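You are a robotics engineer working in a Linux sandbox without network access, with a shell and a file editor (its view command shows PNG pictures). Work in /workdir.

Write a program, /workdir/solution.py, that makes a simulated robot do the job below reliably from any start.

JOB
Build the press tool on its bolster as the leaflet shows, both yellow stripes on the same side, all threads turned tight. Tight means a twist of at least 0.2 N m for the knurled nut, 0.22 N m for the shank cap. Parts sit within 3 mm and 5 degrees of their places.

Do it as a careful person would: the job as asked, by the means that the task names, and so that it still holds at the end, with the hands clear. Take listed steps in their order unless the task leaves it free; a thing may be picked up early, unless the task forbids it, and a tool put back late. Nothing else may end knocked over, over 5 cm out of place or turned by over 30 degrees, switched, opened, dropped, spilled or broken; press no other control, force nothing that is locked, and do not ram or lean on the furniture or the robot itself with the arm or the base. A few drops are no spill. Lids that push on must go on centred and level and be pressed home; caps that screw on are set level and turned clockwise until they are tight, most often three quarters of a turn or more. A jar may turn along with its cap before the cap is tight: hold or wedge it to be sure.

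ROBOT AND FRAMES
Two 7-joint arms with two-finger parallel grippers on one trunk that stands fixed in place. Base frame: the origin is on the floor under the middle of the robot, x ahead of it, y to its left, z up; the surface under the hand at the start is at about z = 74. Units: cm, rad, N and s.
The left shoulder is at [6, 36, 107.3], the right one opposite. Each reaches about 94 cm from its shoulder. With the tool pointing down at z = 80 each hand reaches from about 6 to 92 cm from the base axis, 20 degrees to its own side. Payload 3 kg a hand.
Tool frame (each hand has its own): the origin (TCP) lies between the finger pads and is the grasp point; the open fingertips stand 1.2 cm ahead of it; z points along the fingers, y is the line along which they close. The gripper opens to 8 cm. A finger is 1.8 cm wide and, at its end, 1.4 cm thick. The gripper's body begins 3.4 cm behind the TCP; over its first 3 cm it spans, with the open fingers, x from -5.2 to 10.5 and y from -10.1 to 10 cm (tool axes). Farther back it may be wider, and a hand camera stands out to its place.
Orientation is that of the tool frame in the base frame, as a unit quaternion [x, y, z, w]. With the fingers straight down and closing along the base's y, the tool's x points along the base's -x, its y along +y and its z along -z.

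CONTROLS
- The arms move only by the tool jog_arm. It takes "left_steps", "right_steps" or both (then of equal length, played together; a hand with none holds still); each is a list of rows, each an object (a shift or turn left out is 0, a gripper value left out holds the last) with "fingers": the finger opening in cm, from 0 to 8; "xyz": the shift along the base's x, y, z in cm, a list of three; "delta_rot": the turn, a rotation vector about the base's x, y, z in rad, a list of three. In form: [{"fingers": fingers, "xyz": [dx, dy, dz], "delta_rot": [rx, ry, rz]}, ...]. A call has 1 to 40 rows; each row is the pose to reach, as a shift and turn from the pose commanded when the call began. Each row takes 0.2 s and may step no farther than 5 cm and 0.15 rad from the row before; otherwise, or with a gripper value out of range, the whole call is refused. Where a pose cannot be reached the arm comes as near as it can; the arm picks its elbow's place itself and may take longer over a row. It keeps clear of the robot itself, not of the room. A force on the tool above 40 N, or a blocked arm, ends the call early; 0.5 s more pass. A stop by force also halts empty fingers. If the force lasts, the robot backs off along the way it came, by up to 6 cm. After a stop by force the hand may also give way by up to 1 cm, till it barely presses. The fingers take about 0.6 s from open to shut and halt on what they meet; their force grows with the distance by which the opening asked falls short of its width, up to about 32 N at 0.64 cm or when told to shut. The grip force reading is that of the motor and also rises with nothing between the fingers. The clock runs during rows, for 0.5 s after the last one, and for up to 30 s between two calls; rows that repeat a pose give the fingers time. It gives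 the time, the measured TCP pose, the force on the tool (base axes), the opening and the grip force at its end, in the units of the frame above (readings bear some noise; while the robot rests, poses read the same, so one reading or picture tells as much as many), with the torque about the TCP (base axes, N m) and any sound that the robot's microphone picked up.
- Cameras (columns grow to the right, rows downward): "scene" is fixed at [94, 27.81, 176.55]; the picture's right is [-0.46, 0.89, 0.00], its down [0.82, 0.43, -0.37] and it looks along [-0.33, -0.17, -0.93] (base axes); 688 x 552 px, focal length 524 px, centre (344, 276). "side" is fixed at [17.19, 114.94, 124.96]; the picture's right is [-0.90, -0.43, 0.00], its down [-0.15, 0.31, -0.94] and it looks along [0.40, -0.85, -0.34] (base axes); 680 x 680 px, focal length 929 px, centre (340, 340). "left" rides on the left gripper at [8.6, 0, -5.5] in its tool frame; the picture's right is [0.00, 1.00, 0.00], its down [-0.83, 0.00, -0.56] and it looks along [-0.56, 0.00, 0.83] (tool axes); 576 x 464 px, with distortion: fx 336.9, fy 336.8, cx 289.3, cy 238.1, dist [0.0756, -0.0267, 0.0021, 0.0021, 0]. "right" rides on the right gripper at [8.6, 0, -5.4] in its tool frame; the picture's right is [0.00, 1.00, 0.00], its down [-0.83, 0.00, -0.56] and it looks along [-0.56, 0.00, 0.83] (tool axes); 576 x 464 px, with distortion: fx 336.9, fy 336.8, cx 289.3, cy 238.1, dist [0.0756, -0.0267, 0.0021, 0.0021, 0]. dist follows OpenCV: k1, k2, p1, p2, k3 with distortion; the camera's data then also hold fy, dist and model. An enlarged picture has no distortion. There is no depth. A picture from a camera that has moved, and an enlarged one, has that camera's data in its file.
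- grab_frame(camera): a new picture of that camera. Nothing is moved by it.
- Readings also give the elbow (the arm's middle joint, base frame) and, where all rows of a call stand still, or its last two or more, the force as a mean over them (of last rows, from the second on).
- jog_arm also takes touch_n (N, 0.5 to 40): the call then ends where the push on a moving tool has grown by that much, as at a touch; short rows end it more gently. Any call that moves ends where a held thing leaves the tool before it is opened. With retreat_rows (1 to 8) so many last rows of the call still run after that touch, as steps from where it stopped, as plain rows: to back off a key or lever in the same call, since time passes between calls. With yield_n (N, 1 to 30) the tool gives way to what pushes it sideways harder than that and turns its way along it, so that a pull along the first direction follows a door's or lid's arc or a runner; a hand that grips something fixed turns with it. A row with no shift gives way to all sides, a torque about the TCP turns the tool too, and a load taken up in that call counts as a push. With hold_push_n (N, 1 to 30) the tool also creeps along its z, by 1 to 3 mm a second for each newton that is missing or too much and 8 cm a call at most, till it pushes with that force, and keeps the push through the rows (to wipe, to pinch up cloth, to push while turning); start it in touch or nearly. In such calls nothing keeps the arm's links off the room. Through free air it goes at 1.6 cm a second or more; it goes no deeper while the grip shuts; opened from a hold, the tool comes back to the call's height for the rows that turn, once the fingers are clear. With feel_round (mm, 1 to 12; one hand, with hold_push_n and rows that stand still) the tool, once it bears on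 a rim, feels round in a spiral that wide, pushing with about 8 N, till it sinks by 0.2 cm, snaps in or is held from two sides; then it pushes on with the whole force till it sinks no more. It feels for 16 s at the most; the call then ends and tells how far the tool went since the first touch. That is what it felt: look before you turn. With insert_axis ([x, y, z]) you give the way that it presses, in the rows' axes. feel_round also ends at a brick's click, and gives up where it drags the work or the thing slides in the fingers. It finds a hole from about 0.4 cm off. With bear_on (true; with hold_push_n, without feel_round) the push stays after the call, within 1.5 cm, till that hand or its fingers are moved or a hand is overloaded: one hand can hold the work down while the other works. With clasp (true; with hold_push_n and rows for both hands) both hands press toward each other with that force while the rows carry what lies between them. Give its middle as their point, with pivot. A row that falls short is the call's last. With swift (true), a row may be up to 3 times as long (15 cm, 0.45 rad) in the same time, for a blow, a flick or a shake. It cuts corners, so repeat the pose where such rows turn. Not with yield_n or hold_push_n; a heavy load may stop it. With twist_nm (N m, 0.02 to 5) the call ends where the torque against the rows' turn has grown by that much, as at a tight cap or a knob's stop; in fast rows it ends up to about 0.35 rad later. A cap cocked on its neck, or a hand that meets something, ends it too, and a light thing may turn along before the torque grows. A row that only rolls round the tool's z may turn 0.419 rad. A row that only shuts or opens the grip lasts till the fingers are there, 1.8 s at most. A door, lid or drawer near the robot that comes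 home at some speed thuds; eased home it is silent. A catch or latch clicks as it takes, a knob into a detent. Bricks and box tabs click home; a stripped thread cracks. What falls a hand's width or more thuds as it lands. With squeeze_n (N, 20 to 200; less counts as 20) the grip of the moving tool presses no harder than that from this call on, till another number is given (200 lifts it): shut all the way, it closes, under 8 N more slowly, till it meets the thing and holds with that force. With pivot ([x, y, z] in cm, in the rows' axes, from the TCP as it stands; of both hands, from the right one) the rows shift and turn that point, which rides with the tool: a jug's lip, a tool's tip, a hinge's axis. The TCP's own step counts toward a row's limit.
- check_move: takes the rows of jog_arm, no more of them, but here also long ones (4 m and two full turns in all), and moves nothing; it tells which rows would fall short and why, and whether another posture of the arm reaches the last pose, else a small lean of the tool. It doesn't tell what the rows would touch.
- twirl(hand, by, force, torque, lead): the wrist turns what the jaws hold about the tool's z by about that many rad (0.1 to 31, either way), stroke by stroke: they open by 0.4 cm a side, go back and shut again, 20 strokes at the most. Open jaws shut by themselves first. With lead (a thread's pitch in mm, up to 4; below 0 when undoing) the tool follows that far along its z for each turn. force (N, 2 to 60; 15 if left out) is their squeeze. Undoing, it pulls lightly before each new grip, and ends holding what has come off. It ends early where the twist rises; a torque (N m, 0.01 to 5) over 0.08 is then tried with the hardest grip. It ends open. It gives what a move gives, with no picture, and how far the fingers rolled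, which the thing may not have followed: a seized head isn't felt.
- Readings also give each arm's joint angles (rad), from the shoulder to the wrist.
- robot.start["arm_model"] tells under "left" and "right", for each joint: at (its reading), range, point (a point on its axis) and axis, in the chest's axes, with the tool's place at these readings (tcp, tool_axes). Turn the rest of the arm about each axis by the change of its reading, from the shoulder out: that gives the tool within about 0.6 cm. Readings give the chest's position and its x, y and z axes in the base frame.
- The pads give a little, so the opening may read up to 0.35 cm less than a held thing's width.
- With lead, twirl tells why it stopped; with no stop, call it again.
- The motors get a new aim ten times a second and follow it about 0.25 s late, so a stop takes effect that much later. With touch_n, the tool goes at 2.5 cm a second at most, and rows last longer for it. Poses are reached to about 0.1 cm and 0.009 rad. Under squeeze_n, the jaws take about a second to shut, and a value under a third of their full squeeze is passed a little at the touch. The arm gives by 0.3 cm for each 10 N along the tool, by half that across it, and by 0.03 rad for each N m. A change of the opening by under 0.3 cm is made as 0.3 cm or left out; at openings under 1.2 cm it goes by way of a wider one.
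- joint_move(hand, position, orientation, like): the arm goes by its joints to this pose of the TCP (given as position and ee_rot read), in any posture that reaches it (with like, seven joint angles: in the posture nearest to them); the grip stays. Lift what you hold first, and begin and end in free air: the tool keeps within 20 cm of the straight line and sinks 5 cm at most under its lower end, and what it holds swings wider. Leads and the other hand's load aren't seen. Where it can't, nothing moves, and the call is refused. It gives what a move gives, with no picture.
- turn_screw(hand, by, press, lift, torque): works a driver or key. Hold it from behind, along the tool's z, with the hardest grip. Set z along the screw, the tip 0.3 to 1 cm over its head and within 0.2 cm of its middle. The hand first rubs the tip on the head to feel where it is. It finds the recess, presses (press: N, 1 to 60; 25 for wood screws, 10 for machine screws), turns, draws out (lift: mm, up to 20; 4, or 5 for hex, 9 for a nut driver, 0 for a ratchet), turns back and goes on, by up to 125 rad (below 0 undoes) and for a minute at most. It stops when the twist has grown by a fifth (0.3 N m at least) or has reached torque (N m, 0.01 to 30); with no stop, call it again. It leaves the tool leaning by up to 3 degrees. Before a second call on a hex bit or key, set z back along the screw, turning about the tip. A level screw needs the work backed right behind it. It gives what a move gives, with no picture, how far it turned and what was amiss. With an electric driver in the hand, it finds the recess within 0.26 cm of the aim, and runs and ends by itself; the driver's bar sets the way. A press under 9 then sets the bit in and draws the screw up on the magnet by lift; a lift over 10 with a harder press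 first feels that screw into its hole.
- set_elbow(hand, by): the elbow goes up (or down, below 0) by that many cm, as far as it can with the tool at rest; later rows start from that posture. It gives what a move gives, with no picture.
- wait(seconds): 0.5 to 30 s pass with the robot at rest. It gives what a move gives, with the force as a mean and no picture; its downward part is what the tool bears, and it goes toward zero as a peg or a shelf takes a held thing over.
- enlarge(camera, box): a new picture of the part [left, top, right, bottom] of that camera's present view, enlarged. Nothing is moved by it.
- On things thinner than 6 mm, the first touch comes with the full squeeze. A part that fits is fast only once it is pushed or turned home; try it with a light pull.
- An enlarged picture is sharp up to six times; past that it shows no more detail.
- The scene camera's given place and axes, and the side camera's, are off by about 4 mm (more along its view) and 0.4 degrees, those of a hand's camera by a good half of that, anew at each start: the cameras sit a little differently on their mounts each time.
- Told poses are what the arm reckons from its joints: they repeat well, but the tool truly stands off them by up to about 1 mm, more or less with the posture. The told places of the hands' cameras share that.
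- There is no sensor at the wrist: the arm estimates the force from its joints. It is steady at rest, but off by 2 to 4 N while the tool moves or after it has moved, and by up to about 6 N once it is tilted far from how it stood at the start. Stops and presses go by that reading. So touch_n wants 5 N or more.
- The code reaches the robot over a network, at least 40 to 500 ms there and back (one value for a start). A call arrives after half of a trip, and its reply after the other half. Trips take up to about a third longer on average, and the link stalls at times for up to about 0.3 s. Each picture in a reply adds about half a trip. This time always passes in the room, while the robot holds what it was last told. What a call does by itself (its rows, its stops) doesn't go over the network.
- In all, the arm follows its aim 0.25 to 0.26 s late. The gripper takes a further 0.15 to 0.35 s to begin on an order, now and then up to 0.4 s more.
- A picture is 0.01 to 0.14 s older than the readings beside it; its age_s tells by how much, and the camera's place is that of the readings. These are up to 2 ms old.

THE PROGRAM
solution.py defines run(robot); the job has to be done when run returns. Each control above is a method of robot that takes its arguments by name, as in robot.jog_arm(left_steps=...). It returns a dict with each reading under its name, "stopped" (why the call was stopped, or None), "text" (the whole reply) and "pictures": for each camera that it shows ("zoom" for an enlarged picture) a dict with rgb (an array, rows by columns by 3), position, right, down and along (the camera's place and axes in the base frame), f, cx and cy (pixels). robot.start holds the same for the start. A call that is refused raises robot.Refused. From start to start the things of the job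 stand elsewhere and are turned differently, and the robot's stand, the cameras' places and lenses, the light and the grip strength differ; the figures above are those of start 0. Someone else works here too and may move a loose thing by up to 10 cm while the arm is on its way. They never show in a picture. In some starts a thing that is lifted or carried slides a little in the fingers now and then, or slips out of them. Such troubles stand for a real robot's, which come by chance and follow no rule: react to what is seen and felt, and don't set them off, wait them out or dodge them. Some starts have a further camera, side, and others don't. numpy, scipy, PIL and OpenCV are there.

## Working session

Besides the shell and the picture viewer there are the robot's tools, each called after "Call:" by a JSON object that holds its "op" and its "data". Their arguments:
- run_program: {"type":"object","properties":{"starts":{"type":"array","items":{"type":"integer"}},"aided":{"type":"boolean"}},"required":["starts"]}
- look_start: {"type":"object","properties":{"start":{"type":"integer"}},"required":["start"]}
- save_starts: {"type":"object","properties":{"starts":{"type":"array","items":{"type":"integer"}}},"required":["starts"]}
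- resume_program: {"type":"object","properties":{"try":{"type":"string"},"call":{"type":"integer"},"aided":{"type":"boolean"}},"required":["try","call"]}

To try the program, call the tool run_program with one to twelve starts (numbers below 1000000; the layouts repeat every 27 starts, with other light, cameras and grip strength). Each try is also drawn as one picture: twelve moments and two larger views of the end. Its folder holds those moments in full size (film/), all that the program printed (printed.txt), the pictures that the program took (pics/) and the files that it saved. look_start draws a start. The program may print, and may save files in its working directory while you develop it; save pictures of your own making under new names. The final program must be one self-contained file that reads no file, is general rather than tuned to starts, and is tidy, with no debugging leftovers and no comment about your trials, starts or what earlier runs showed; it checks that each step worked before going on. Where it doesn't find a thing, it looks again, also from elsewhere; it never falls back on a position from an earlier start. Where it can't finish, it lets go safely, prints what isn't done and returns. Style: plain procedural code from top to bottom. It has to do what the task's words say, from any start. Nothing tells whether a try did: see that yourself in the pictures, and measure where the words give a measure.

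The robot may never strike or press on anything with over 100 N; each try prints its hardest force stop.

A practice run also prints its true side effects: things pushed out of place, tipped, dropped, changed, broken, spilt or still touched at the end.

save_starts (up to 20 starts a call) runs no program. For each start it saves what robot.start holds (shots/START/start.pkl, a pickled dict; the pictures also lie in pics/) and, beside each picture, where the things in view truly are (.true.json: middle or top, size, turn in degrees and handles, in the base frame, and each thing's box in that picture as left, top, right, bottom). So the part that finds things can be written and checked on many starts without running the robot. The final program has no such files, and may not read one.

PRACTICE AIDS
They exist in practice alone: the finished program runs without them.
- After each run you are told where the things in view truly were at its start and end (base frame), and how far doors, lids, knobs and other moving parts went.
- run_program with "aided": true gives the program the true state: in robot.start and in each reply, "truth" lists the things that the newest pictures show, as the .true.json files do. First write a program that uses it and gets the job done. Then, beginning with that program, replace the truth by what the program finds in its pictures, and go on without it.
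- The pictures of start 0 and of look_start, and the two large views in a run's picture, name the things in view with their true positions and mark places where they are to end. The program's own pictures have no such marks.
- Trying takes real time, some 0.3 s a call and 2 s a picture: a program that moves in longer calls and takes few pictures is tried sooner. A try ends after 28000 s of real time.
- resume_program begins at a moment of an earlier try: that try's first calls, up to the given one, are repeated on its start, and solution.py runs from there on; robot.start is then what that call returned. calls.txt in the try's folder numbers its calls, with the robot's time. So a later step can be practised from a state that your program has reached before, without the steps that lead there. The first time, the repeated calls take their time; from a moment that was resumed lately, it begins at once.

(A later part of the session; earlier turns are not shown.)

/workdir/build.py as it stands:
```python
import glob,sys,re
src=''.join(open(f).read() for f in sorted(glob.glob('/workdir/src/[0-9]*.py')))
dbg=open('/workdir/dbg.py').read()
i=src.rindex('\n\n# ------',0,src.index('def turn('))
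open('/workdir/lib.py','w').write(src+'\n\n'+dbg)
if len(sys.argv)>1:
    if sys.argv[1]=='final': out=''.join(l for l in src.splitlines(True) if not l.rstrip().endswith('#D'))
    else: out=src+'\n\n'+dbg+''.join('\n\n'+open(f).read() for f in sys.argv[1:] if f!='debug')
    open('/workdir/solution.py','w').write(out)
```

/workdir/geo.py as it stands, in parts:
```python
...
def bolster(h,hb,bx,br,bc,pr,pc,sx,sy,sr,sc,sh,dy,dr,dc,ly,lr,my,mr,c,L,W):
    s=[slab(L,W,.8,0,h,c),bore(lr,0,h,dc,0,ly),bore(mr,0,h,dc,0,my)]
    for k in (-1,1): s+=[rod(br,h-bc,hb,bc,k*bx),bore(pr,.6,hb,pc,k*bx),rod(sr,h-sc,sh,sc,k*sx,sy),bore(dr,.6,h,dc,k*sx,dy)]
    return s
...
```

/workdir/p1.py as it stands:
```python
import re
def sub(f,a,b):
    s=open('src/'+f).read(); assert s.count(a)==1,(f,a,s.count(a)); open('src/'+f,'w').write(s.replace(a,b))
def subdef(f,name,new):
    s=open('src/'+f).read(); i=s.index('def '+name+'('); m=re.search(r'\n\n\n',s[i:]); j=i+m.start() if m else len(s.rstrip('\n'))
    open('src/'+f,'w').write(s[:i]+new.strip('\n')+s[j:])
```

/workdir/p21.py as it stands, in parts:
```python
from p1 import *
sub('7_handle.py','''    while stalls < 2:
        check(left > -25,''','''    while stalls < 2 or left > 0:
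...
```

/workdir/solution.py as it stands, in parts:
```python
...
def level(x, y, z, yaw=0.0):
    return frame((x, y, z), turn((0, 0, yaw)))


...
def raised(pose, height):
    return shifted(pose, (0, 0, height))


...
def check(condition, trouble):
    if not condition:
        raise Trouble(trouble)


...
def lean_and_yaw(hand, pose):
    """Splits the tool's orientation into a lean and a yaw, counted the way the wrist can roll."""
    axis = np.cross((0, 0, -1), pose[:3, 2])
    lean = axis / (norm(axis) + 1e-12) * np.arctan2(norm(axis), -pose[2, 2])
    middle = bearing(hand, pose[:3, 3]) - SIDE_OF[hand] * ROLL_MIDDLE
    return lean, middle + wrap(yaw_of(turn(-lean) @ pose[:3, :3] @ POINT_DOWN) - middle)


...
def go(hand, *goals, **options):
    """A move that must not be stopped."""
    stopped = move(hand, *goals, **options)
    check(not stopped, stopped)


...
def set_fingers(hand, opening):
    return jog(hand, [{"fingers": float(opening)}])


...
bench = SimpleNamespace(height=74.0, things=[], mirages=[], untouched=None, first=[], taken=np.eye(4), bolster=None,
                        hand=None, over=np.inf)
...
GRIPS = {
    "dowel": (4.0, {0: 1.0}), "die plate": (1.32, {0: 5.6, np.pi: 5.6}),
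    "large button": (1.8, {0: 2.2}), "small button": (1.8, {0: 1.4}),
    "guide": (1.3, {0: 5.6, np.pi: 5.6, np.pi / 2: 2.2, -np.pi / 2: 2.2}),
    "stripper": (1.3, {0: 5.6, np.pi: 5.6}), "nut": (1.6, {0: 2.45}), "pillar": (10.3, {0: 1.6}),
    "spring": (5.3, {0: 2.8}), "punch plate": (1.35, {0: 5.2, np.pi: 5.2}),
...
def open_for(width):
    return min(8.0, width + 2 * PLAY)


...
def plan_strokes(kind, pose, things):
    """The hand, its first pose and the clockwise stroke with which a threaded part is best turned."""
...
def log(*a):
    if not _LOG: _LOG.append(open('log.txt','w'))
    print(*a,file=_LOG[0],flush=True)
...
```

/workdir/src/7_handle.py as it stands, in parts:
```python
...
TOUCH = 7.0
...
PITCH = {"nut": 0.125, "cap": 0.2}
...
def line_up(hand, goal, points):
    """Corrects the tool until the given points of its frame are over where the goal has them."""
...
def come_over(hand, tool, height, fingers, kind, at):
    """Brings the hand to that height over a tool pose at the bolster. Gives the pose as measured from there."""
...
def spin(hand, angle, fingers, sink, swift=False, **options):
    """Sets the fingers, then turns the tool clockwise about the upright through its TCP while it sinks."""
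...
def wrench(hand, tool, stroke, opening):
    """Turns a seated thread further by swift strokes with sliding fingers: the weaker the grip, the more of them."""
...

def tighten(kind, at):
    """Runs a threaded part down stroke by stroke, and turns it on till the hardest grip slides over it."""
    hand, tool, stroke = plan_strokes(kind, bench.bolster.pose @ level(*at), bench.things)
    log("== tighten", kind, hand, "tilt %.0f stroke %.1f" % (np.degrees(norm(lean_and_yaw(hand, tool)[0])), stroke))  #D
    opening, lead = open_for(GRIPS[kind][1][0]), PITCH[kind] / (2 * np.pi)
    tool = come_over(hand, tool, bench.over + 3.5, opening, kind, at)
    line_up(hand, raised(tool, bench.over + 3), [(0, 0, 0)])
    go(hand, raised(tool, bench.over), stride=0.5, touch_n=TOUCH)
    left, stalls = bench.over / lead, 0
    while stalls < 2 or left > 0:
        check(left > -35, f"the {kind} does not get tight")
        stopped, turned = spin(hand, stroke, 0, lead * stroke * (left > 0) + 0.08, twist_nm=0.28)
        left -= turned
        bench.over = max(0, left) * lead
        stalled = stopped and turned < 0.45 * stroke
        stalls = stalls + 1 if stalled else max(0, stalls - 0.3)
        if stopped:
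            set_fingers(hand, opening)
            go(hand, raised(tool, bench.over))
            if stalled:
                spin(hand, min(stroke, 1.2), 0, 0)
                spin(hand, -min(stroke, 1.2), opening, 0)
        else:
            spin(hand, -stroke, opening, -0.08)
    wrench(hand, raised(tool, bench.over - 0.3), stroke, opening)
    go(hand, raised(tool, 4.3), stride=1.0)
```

```bash
cd /workdir && cat > p22.py <<'E'
from p1 import *
subdef('7_handle.py','tighten','''
def tighten(kind, at):
    """Runs a threaded part down stroke by stroke, till it has gone its way and the twist has stopped the hand twice."""
    hand, tool, stroke = plan_strokes(kind, bench.bolster.pose @ level(*at), bench.things)
    log("== tighten", kind, hand, "tilt %.0f stroke %.1f" % (np.degrees(norm(lean_and_yaw(hand, tool)[0])), stroke))  #D
    opening, lead, short = open_for(GRIPS[kind][1][0]), PITCH[kind] / (2 * np.pi), 0.45 * stroke
    tool = come_over(hand, tool, bench.over + 3.5, opening, kind, at)
    line_up(hand, raised(tool, bench.over + 3), [(0, 0, 0)])
    go(hand, raised(tool, bench.over), stride=0.5, touch_n=TOUCH)
    left, stalls = bench.over / lead, 0
    while stalls < 2 or left > 0:
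        check(left > -35, f"the {kind} does not get tight")
        stopped, turned = spin(hand, stroke, 0, lead * stroke * (left > 0) + 0.08, twist_nm=0.28)
        stalled = bool(stopped) and turned < short
        stalls = stalls + 1 if stalled else max(0, stalls - 0.3)
        left -= turned + short * stalled
        bench.over = max(0, left) * lead
        if stopped:
            set_fingers(hand, opening)
            go(hand, raised(tool, bench.over))
        else:
            spin(hand, -stroke, opening, -0.08)
        if stalled:
            spin(hand, short, 0, 0)
            spin(hand, -short, opening, 0)
    wrench(hand, raised(tool, -0.3), stroke, opening)
    go(hand, raised(tool, 4.3), stride=1.0)
''')
E
python3 p22.py; python3 build.py final; cp -r src src_bak7; cp solution.py final_v2.py; awk 'length>120' solution.py; wc -l solution.py; python3 -m pyflakes solution.py 2>&1 | head; grep -n "log(\|rep(\|note(\|_CALLS\|open(" solution.py; sed -n 1,420p solution.py
```

```text
1491 solution.py
python3.13: No module named pyflakes
"""Builds the press tool on its bolster, step by step as the leaflet shows.

Lengths are in cm and angles in rad. A pose is a 4 x 4 matrix in the robot's base frame; the
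frame of a part has its origin in the middle of the part's underside.
"""
from contextlib import suppress
from itertools import combinations
from types import SimpleNamespace

import cv2
import numpy as np
from numpy.linalg import inv, norm
from scipy.spatial.transform import Rotation


# ---------------------------------------------------------------- poses

def turn(vector):
    return Rotation.from_rotvec(vector).as_matrix()


def frame(position=(0, 0, 0), rotation=None):
    pose = np.eye(4)
    pose[:3, 3] = position
    if rotation is not None:
        pose[:3, :3] = rotation
    return pose


def level(x, y, z, yaw=0.0):
    return frame((x, y, z), turn((0, 0, yaw)))


def nudge(change):
    return frame(change[:3], turn(change[3:]))


def shifted(pose, shift):
    return frame(shift) @ pose


def raised(pose, height):
    return shifted(pose, (0, 0, height))


def carry(pose, points):
    return np.asarray(points, float) @ pose[:3, :3].T + pose[:3, 3]


def turn_between(a, b):
    """The rotation vector, in base axes, that takes pose a to pose b."""
    return Rotation.from_matrix(b[:3, :3] @ a[:3, :3].T).as_rotvec()


def yaw_of(pose):
    return np.arctan2(pose[1, 0], pose[0, 0])


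def is_upright(pose):
    return pose[2, 2] > 0.7


def is_sideways(pose):
    return abs(pose[2, 2]) < 0.7


def wrap(angle):
    return (angle + np.pi) % (2 * np.pi) - np.pi


def grid(*axes):
    return np.stack(np.meshgrid(*axes, indexing="ij"), -1).reshape(-1, len(axes))


def span(half, step):
    count = int(round(half / step))
    return np.arange(-count, count + 1) * step


# ---------------------------------------------------------------- the parts

def rod(radius, foot, top, chamfer, x=0.0, y=0.0):
    return "rod", x, y, radius, radius, radius, foot, top, chamfer


def bore(radius, foot, top, chamfer, x=0.0, y=0.0):
    return "bore", x, y, radius, radius, radius, foot, top, chamfer


def slab(length, width, corner, foot, top, chamfer, x=0.0, y=0.0):
    return "slab", x, y, length / 2, width / 2, corner, foot, top, chamfer


SIDES = (-1, 1)
PILLAR_X, PIN_X, STUD_Y, DOWEL_Y, THICK_Y, THIN_Y = 6.8, 2.7, 0.6, -1.6, 0.9, -1.2


def pin_bores(top, chamfer, xs=(-PIN_X, PIN_X)):
    return [bore(radius, 0, top, chamfer, x, y) for x in xs for radius, y in ((0.435, STUD_Y), (0.515, DOWEL_Y))]


def punch_bores(thick, thin, top, chamfer):
    return [bore(thick, 0, top, chamfer, 0, THICK_Y), bore(thin, 0, top, chamfer, 0, THIN_Y)]


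SHAPES = {
    "bolster": [slab(18, 9, 0.8, 0, 2.4, 0.08)] + punch_bores(0.78, 0.38, 2.4, 0.1) + [
        piece for s in SIDES for piece in (
            rod(1.5, 2.3, 3.8, 0.1, s * PILLAR_X), bore(0.795, 0.8, 3.8, 0.155, s * PILLAR_X),
            rod(0.4, 2.275, 7.0, 0.125, s * PIN_X, STUD_Y), bore(0.5, 0.8, 2.4, 0.1, s * PIN_X, DOWEL_Y))],
    "rack": [slab(24, 5.5, 0.3, 0, 2.8, 0.08)],
    "leaflet": [slab(29.7, 42, 0.01, -0.3, 0, 0)],
    "dowel": [rod(0.5, 0, 4.6, 0.15)],
    "die plate": [slab(7.6, 5.6, 0.3, 0, 1.4, 0.06)] + pin_bores(1.4, 0.09) + punch_bores(1.12, 0.72, 1.4, 0.06),
    "large button": [rod(1.1, 0, 1.4, 0.1), bore(0.71, 0, 1.4, 0.03)],
    "small button": [rod(0.7, 0, 1.4, 0.1), bore(0.31, 0, 1.4, 0.03)],
    "guide": [slab(2.2, 5.6, 0.3, 0, 0.8, 0.06)] + pin_bores(0.8, 0.11, xs=(0,)),
    "stripper": [slab(7.6, 5.6, 0.3, 0, 1.0, 0.06)] + pin_bores(1.0, 0.13) + punch_bores(0.74, 0.34, 1.0, 0.13),
    "nut": [rod(0.96, 0, 0.6, 0.07), rod(1.235, 0.39, 1.7, 0.09), bore(0.43, 0, 1.7, 0.065)],
    "pillar": [rod(0.8, 0, 11.4, 0.25)],
    "spring": [rod(1.4, 0, 5.0, 0.12), bore(0.845, 0, 5.0, 0.12)],
    "punch plate": [slab(17.2, 5.2, 1.0, 0, 1.6, 0.1), rod(2.2, 1.44, 2.8, 0.16)] + punch_bores(0.71, 0.31, 2.8, 0.13)
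    + [bore(0.82, 0, 1.6, 0.0, s * PILLAR_X) for s in SIDES],
    "thick punch": [rod(0.7, 0, 6.9, 0.08), rod(0.95, 6.76, 7.8, 0.05)],
    "thin punch": [rod(0.3, 0, 6.9, 0.08), rod(0.6, 6.76, 7.8, 0.05)],
    "cap": [rod(2.7, 0, 2.6, 0.12), rod(1.25, 2.45, 5.4, 0.15)],
}
ROUND = {kind for kind, shape in SHAPES.items() if shape[0][0] == "rod"}
HEIGHT = {kind: max(piece[7] for piece in shape) for kind, shape in SHAPES.items()}
RADIUS = {kind: max(piece[3] if kind in ROUND else np.hypot(piece[3], piece[4]) for piece in shape)
          for kind, shape in SHAPES.items()}


def middle_of(kind, pose):
    return carry(pose, (0, 0, HEIGHT[kind] / 2))


def flipped(kind, pose):
    return pose @ frame((0, 0, HEIGHT[kind]), turn((0, np.pi, 0)))


def extents_of(kind, rotation):
    """How far a part reaches from its middle along the three axes, when it is turned so by quarter turns."""
    halves = [RADIUS[kind]] * 2 if kind in ROUND else SHAPES[kind][0][3:5]
    return np.abs(rotation) @ (*halves, HEIGHT[kind] / 2)


def rests_of(kind):
    """The poses in which a dropped part can come to rest, with its middle over the origin."""
    yaws = [0] if kind in ROUND else [0, np.pi / 2, -np.pi / 2]
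    rotations = [turn((0, np.pi / 2, 0)) @ turn((0, 0, yaw)) for yaw in yaws]
    rotations += [np.eye(3)] + [turn((0, np.pi, 0))] * (kind == "nut")
    return [frame((0, 0, extents_of(kind, rotation)[2]), rotation) @ frame((0, 0, -HEIGHT[kind] / 2))
            for rotation in rotations]


def shape_at(kind, at):
    return [(form, x + at[0], y + at[1], half_x, half_y, corner, foot + at[2], top + at[2], chamfer)
            for form, x, y, half_x, half_y, corner, foot, top, chamfer in SHAPES[kind]]


def build_on(kind, at):
    """Makes a part that sits at this place on the bolster a piece of the bolster's shape."""
    SHAPES["bolster"] += shape_at(kind, at)
    HEIGHT["bolster"] = max(HEIGHT["bolster"], at[2] + HEIGHT[kind])


def outside_outline(piece, points):
    """How far the points lie outside the piece's outline as seen from above (below 0: inside)."""
    _, x, y, half_x, half_y, corner = piece[:6]
    dx = np.abs(points[..., 0] - x) - half_x + corner
    dy = np.abs(points[..., 1] - y) - half_y + corner
    return np.hypot(np.maximum(dx, 0), np.maximum(dy, 0)) + np.minimum(np.maximum(dx, dy), 0) - corner


def depth_inside(shape, points):
    """How far the points lie inside the shape (below 0: outside)."""
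    solid = np.full(points.shape[:-1], np.inf)
    hollow = solid.copy()
    for piece in shape:
        foot, top, chamfer = piece[6:]
        side = outside_outline(piece, points)
        end = np.maximum(foot - points[..., 2], points[..., 2] - top)
        if piece[0] == "bore":
            hollow = np.minimum(hollow, np.maximum(side - np.clip(end + chamfer, 0, chamfer), end - 0.1))
        else:
            solid = np.minimum(solid, np.maximum(np.maximum(side, end), (side + end + chamfer) * 0.707))
    return -np.maximum(solid, -hollow)


def lines(segments, spacing):
    """Points along straight segments, and the segments' directions there."""
    points, directions = [], []
    for a, b in np.asarray(segments, float):
        count = max(3, int(norm(b - a) / spacing))
        points.append(np.linspace(a, b, count))
        directions.append(np.tile((b - a) / norm(b - a), (count, 1)))
    return np.vstack(points), np.vstack(directions)


def rim(piece, grow, z):
    """Points and directions of the edge that runs round a piece at the height z."""
    kind, x, y, half_x, half_y, corner = piece[:6]
    if kind == "slab":
        a, b = half_x - corner, half_y - corner
        segments = [[(x - a, y + s * (half_y + grow), z), (x + a, y + s * (half_y + grow), z)] for s in SIDES]
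        segments += [[(x + s * (half_x + grow), y - b, z), (x + s * (half_x + grow), y + b, z)] for s in SIDES]
        return lines(segments, 0.25 + half_x / 40)
    angle = np.linspace(0, 2 * np.pi, int(20 + 14 * half_x), endpoint=False)
    cos, sin, zero = np.cos(angle), np.sin(angle), np.zeros(len(angle))
    return np.c_[x + (half_x + grow) * cos, y + (half_x + grow) * sin, zero + z], np.c_[-sin, cos, zero]


def edges_of(shape, eye):
    """All edges of a shape, with the outlines that its rods show toward the eye."""
    found = []
    for piece in shape:
        kind, x, y, radius, _, _, foot, top, chamfer = piece
        face, below_face = (top, top - chamfer) if eye[2] > foot else (foot, foot + chamfer)
        if kind == "bore":
            levels = {(chamfer, face), (0, below_face)}
        else:
            levels = {(-chamfer, face), (0, top - chamfer), (0, foot + chamfer)}
        found += [rim(piece, grow, z) for grow, z in sorted(levels)]
        if kind == "rod":
            facing = np.arctan2(eye[1] - y, eye[0] - x)
            spread = np.arccos(min(1.0, radius / (np.hypot(eye[0] - x, eye[1] - y) + 1e-9)))
            flanks = [(x + radius * np.cos(facing + s * spread), y + radius * np.sin(facing + s * spread))
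                      for s in SIDES]
            found.append(lines([[(*at, foot + chamfer + 0.1), (*at, top - chamfer - 0.1)] for at in flanks], 0.2))
    return np.vstack([part[0] for part in found]), np.vstack([part[1] for part in found])


# The leaflet's steps: each part, and its place in the bolster's frame.
STEPS = (
    [("dowel", (s * PIN_X, DOWEL_Y, 0.8)) for s in SIDES]
    + [("die plate", (0, 0, 2.4)), ("large button", (0, THICK_Y, 2.4)), ("small button", (0, THIN_Y, 2.4))]
    + [("guide", (s * PIN_X, 0, 3.8)) for s in SIDES] + [("stripper", (0, 0, 4.6))]
    + [("nut", (s * PIN_X, STUD_Y, 5.6)) for s in SIDES]
    + [("pillar", (s * PILLAR_X, 0, 0.8)) for s in SIDES] + [("spring", (s * PILLAR_X, 0, 3.8)) for s in SIDES]
    + [("punch plate", (0, 0, 8.8)), ("thick punch", (0, THICK_Y, 4.8)), ("thin punch", (0, THIN_Y, 4.8))]
    + [("cap", (0, 0, 10.5))])


# ---------------------------------------------------------------- fitting shapes to pictures

RAY_STEPS = np.r_[0.04, 0.08, 0.14, 0.22, np.arange(0.35, 4, 0.2), np.arange(4, 14, 0.35)]


def as_view(picture, correction=np.eye(4)):
    """An enlarged picture with its camera's corrected pose."""
    axes = Rotation.from_matrix(np.c_[picture["right"], picture["down"], picture["along"]]).as_matrix()
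    rgb = np.asarray(picture["rgb"])
    return SimpleNamespace(
        rgb=rgb, camera=frame(picture["position"], axes) @ correction, f=picture["f"],
        centre=np.array([picture["cx"] - 0.5, picture["cy"] - 0.5]), size=np.array(rgb.shape[1::-1]),
        tones=cv2.GaussianBlur(20 * np.sqrt(rgb.astype(np.float32) + 8), (0, 0), 0.8))


def project(view, points):
    local = (points - view.camera[:3, 3]) @ view.camera[:3, :3]
    return local[..., :2] / np.maximum(local[..., 2:], 0.1) * view.f + view.centre


def in_picture(view, pixels, border=4):
    return ((pixels > border) & (pixels < view.size - 1 - border)).all(-1)


def pixels_per_cm(view, point):
    return view.f / norm(point - view.camera[:3, 3])


def sample(image, pixels):
    pixels = pixels.astype(np.float32)
    return cv2.remap(image, pixels[..., 0], pixels[..., 1], cv2.INTER_LINEAR, borderMode=cv2.BORDER_REPLICATE)


def hidden(shape, points, eye):
    """Which points the shape hides from the eye, all given in the shape's frame."""
    rays = (eye - points) / norm(eye - points, axis=1, keepdims=True)
    marched = points[:, None] + rays[:, None] * RAY_STEPS[:, None]
    low = np.min([(p[1] - p[3], p[2] - p[4], p[6]) for p in shape], 0)
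    high = np.max([(p[1] + p[3], p[2] + p[4], p[7]) for p in shape], 0)
    near = ((marched > low) & (marched < high)).all(-1)
    blocked = np.zeros(near.shape, bool)
    blocked[near] = depth_inside(shape, marched[near]) > 0.008
    return blocked.any(1)


def visible_edges(shape, pose, view, others=()):
    """The shape's edges (in its own frame) that nothing hides. others holds (shape, pose) pairs."""
    points, directions = edges_of(shape, carry(inv(pose), view.camera[:3, 3]))
    for other, other_pose in [(shape, pose), *others]:
        into = inv(other_pose)
        seen = ~hidden(other, carry(into @ pose, points), carry(into, view.camera[:3, 3]))
        points, directions = points[seen], directions[seen]
    return points, directions


def project_edges(view, pose, edges):
    """The pixels of edge points, and the edges' normals in the picture."""
    pixels = project(view, carry(pose, edges[0]))
    along = project(view, carry(pose, edges[0] + 0.01 * edges[1])) - pixels
    along /= norm(along, axis=1, keepdims=True) + 1e-12
    return pixels, along[:, ::-1] * (1, -1)


def strength_of(gradient):
    return np.clip((gradient - 1.5) / (gradient + 3), 0, 1)


def snap(view, pixels, normals, reach):
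    """For each point, the offset along its normal to a clear edge nearby, and that edge's strength."""
    steps = np.arange(-int(reach) - 3, int(reach) + 4)
    across = pixels[:, None] + normals[:, None] * steps[:, None]
    along = normals[:, None, ::-1] * (1, -1)
    profile = sum(sample(view.tones, across + along * t) for t in range(-2, 3)) / 5
    gradient = norm(profile[:, 2:] - profile[:, :-2], axis=2) / 2
    before, here, after = gradient[:, :-2], gradient[:, 1:-1], gradient[:, 2:]
    peak = (here >= before) & (here > after)
    offset = steps[2:-2] + peak * 0.5 * (before - after) / np.minimum(before - 2 * here + after, -1e-6)
    strength = peak * strength_of(here) * in_picture(view, pixels)[:, None]
    best = np.arange(len(pixels)), (strength * np.exp(-0.5 * (offset / (0.6 * reach)) ** 2)).argmax(1)
    return offset[best], strength[best]


def settle(sights, pose, axes, slack, first_reach=0.15):
    """Draws a pose onto the pictures' edges. sights holds (view, edges) pairs; slack tells how far
    the pose may be off along and about the given axes. Gives the pose and how well the edges bear it out."""
    sights = [(view, edges) for view, edges in sights if len(edges[0])]
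    change, seen, borne = np.zeros(6), 0, 0.0
    local, stiffness = inv(axes) @ pose, np.diag(1 / np.square(slack))
    for reach in first_reach * np.array([1, 1, 0.6, 0.6, 0.35, 0.35, 0.2, 0.2, 0.2]):
        pose = axes @ nudge(change) @ local
        hessian, pull, seen, borne = stiffness.copy(), -stiffness @ change, 0, 0.0
        probes = [axes @ nudge(change + 1e-5 * unit) @ local for unit in np.eye(6)]
        for view, edges in sights:
            pixels, normals = project_edges(view, pose, edges)
            reach_px = max(2.0, reach * pixels_per_cm(view, pose[:3, 3]))
            offset, strength = snap(view, pixels, normals, reach_px)
            weight = 0.4 * strength / (1 + (offset / (0.5 * reach_px)) ** 2) / (1 + (reach_px / 6) ** 2)
            slope = np.stack([((project(view, carry(probe, edges[0])) - pixels) * normals).sum(1) / 1e-5
                              for probe in probes], 1)
            hessian += slope.T @ (slope * weight[:, None])
            pull += slope.T @ (weight * offset)
            seen += in_picture(view, pixels).sum()
            borne += (np.minimum(2 * strength, 1) * np.exp(-0.5 * (offset / max(1.2, 0.5 * reach_px)) ** 2)).sum()
        change = change + np.linalg.solve(hessian, pull)
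    return axes @ nudge(change) @ local, borne / max(seen, 25)


def edge_maps(view, blur):
    """For each of eight directions, how clearly the picture shows an edge across it within blur pixels."""
    dx, dy = cv2.Sobel(view.tones, cv2.CV_32F, 1, 0) / 8, cv2.Sobel(view.tones, cv2.CV_32F, 0, 1) / 8
    a = cv2.blur((dx * dx - dy * dy).sum(2), (3, 3))
    b = cv2.blur((2 * dx * dy).sum(2), (3, 3))
    size = 2 * int(np.ceil(blur)) + 1
    disc = cv2.getStructuringElement(cv2.MORPH_ELLIPSE, (size, size))
    maps = []
    for angle in np.arange(8) * np.pi / 4:
        aligned = np.float32(np.cos(angle)) * a + np.float32(np.sin(angle)) * b
        across = np.maximum(aligned - 0.6 * np.hypot(a, b), 0) / 0.4
        maps.append(cv2.blur(cv2.dilate(strength_of(np.sqrt(across)), disc), (size, size)))
    return np.pad(np.array(maps), ((0, 0), (1, 1), (1, 1)), constant_values=0.1)


def score_shifts(view, maps, pose, edges, shifts):
    """How well the picture's edge maps bear out the edges, for each shift of the pose."""
    if len(edges[0]) == 0:
        return np.zeros(len(shifts))
    keep = np.linspace(0, len(edges[0]) - 1, min(len(edges[0]), 240)).astype(int)
    _, normals = project_edges(view, pose, (edges[0][keep], edges[1][keep]))
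    sector = np.rint(np.arctan2(normals[:, 1], normals[:, 0]) / np.pi * 8).astype(int) % 8
    pixels = project(view, carry(pose, edges[0][keep]) + shifts[:, None])
    pixels = np.clip(np.rint(pixels).astype(int) + 1, 0, view.size + 1)
    return maps[sector, pixels[..., 1], pixels[..., 0]].mean(1)


def search(view, tries, shifts, step):
    """Tries each (pose, edges) pair at each shift, and gives the poses with their scores, best first."""
    maps = edge_maps(view, 0.5 * step * pixels_per_cm(view, tries[0][0][:3, 3]))
    results = []
    for pose, edges in tries:
        scores = score_shifts(view, maps, pose, edges, shifts)
        results.append((scores.max(), shifted(pose, shifts[scores.argmax()])))
    return sorted(results, key=lambda result: -result[0])


def fit_resting(kind, pose, view, doubt, yaw_doubt, others=(), z_slack=0.1):
    """Finds a part that stands or lies as in the pose, within doubt of its place and yaw_doubt of its yaw."""
    shape, middle = SHAPES[kind], frame(middle_of(kind, pose))
    size = max(RADIUS[kind], HEIGHT[kind] / 2 * is_sideways(pose))
    yaw_doubt = 0 if kind in ROUND and not is_sideways(pose) else yaw_doubt
    step = max(0.06, doubt / 16, yaw_doubt * size / 30)
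    tries = [middle @ level(0, 0, 0, yaw) @ inv(middle) @ pose for yaw in span(yaw_doubt, 1.5 * step / size)]
    edges = visible_edges(shape, pose, view, others)
    tries = [(turned, edges if yaw_doubt < 0.3 else visible_edges(shape, turned, view, others)) for turned in tries]
    results = [found for _, found in search(view, tries, grid(span(doubt, step), span(doubt, step), [0]), step)]
    slack = np.array([1, 1, z_slack, 0.003, 0.003, 0.1 if yaw_doubt else 1e-5])
    fits = []
    for found in results[:1] + [other for other in results if norm(turn_between(results[0], other)) > 1][:1]:
        for reach in (2 * step, 0.1):
            sights = [(view, visible_edges(shape, found, view, others))]
            found, support = settle(sights, found, frame(found[:3, 3]), slack, reach)
        fits.append((found, support))
    found, support = max(fits, key=lambda fit: fit[1])
    return frame(found[:3, 3], turn(turn_between(pose, found) * (0, 0, 1)) @ pose[:3, :3]), support


# ---------------------------------------------------------------- the arms

HANDS = ("left", "right")
SIDE_OF = {"left": 1, "right": -1}
POINT_DOWN = np.diag([-1.0, 1.0, -1.0])
ROLL_MIDDLE = 0.785

rig = SimpleNamespace(robot=None, readings=None, shoulder={}, mount={}, correction={}, lens={}, load=None)


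class Trouble(Exception):
```

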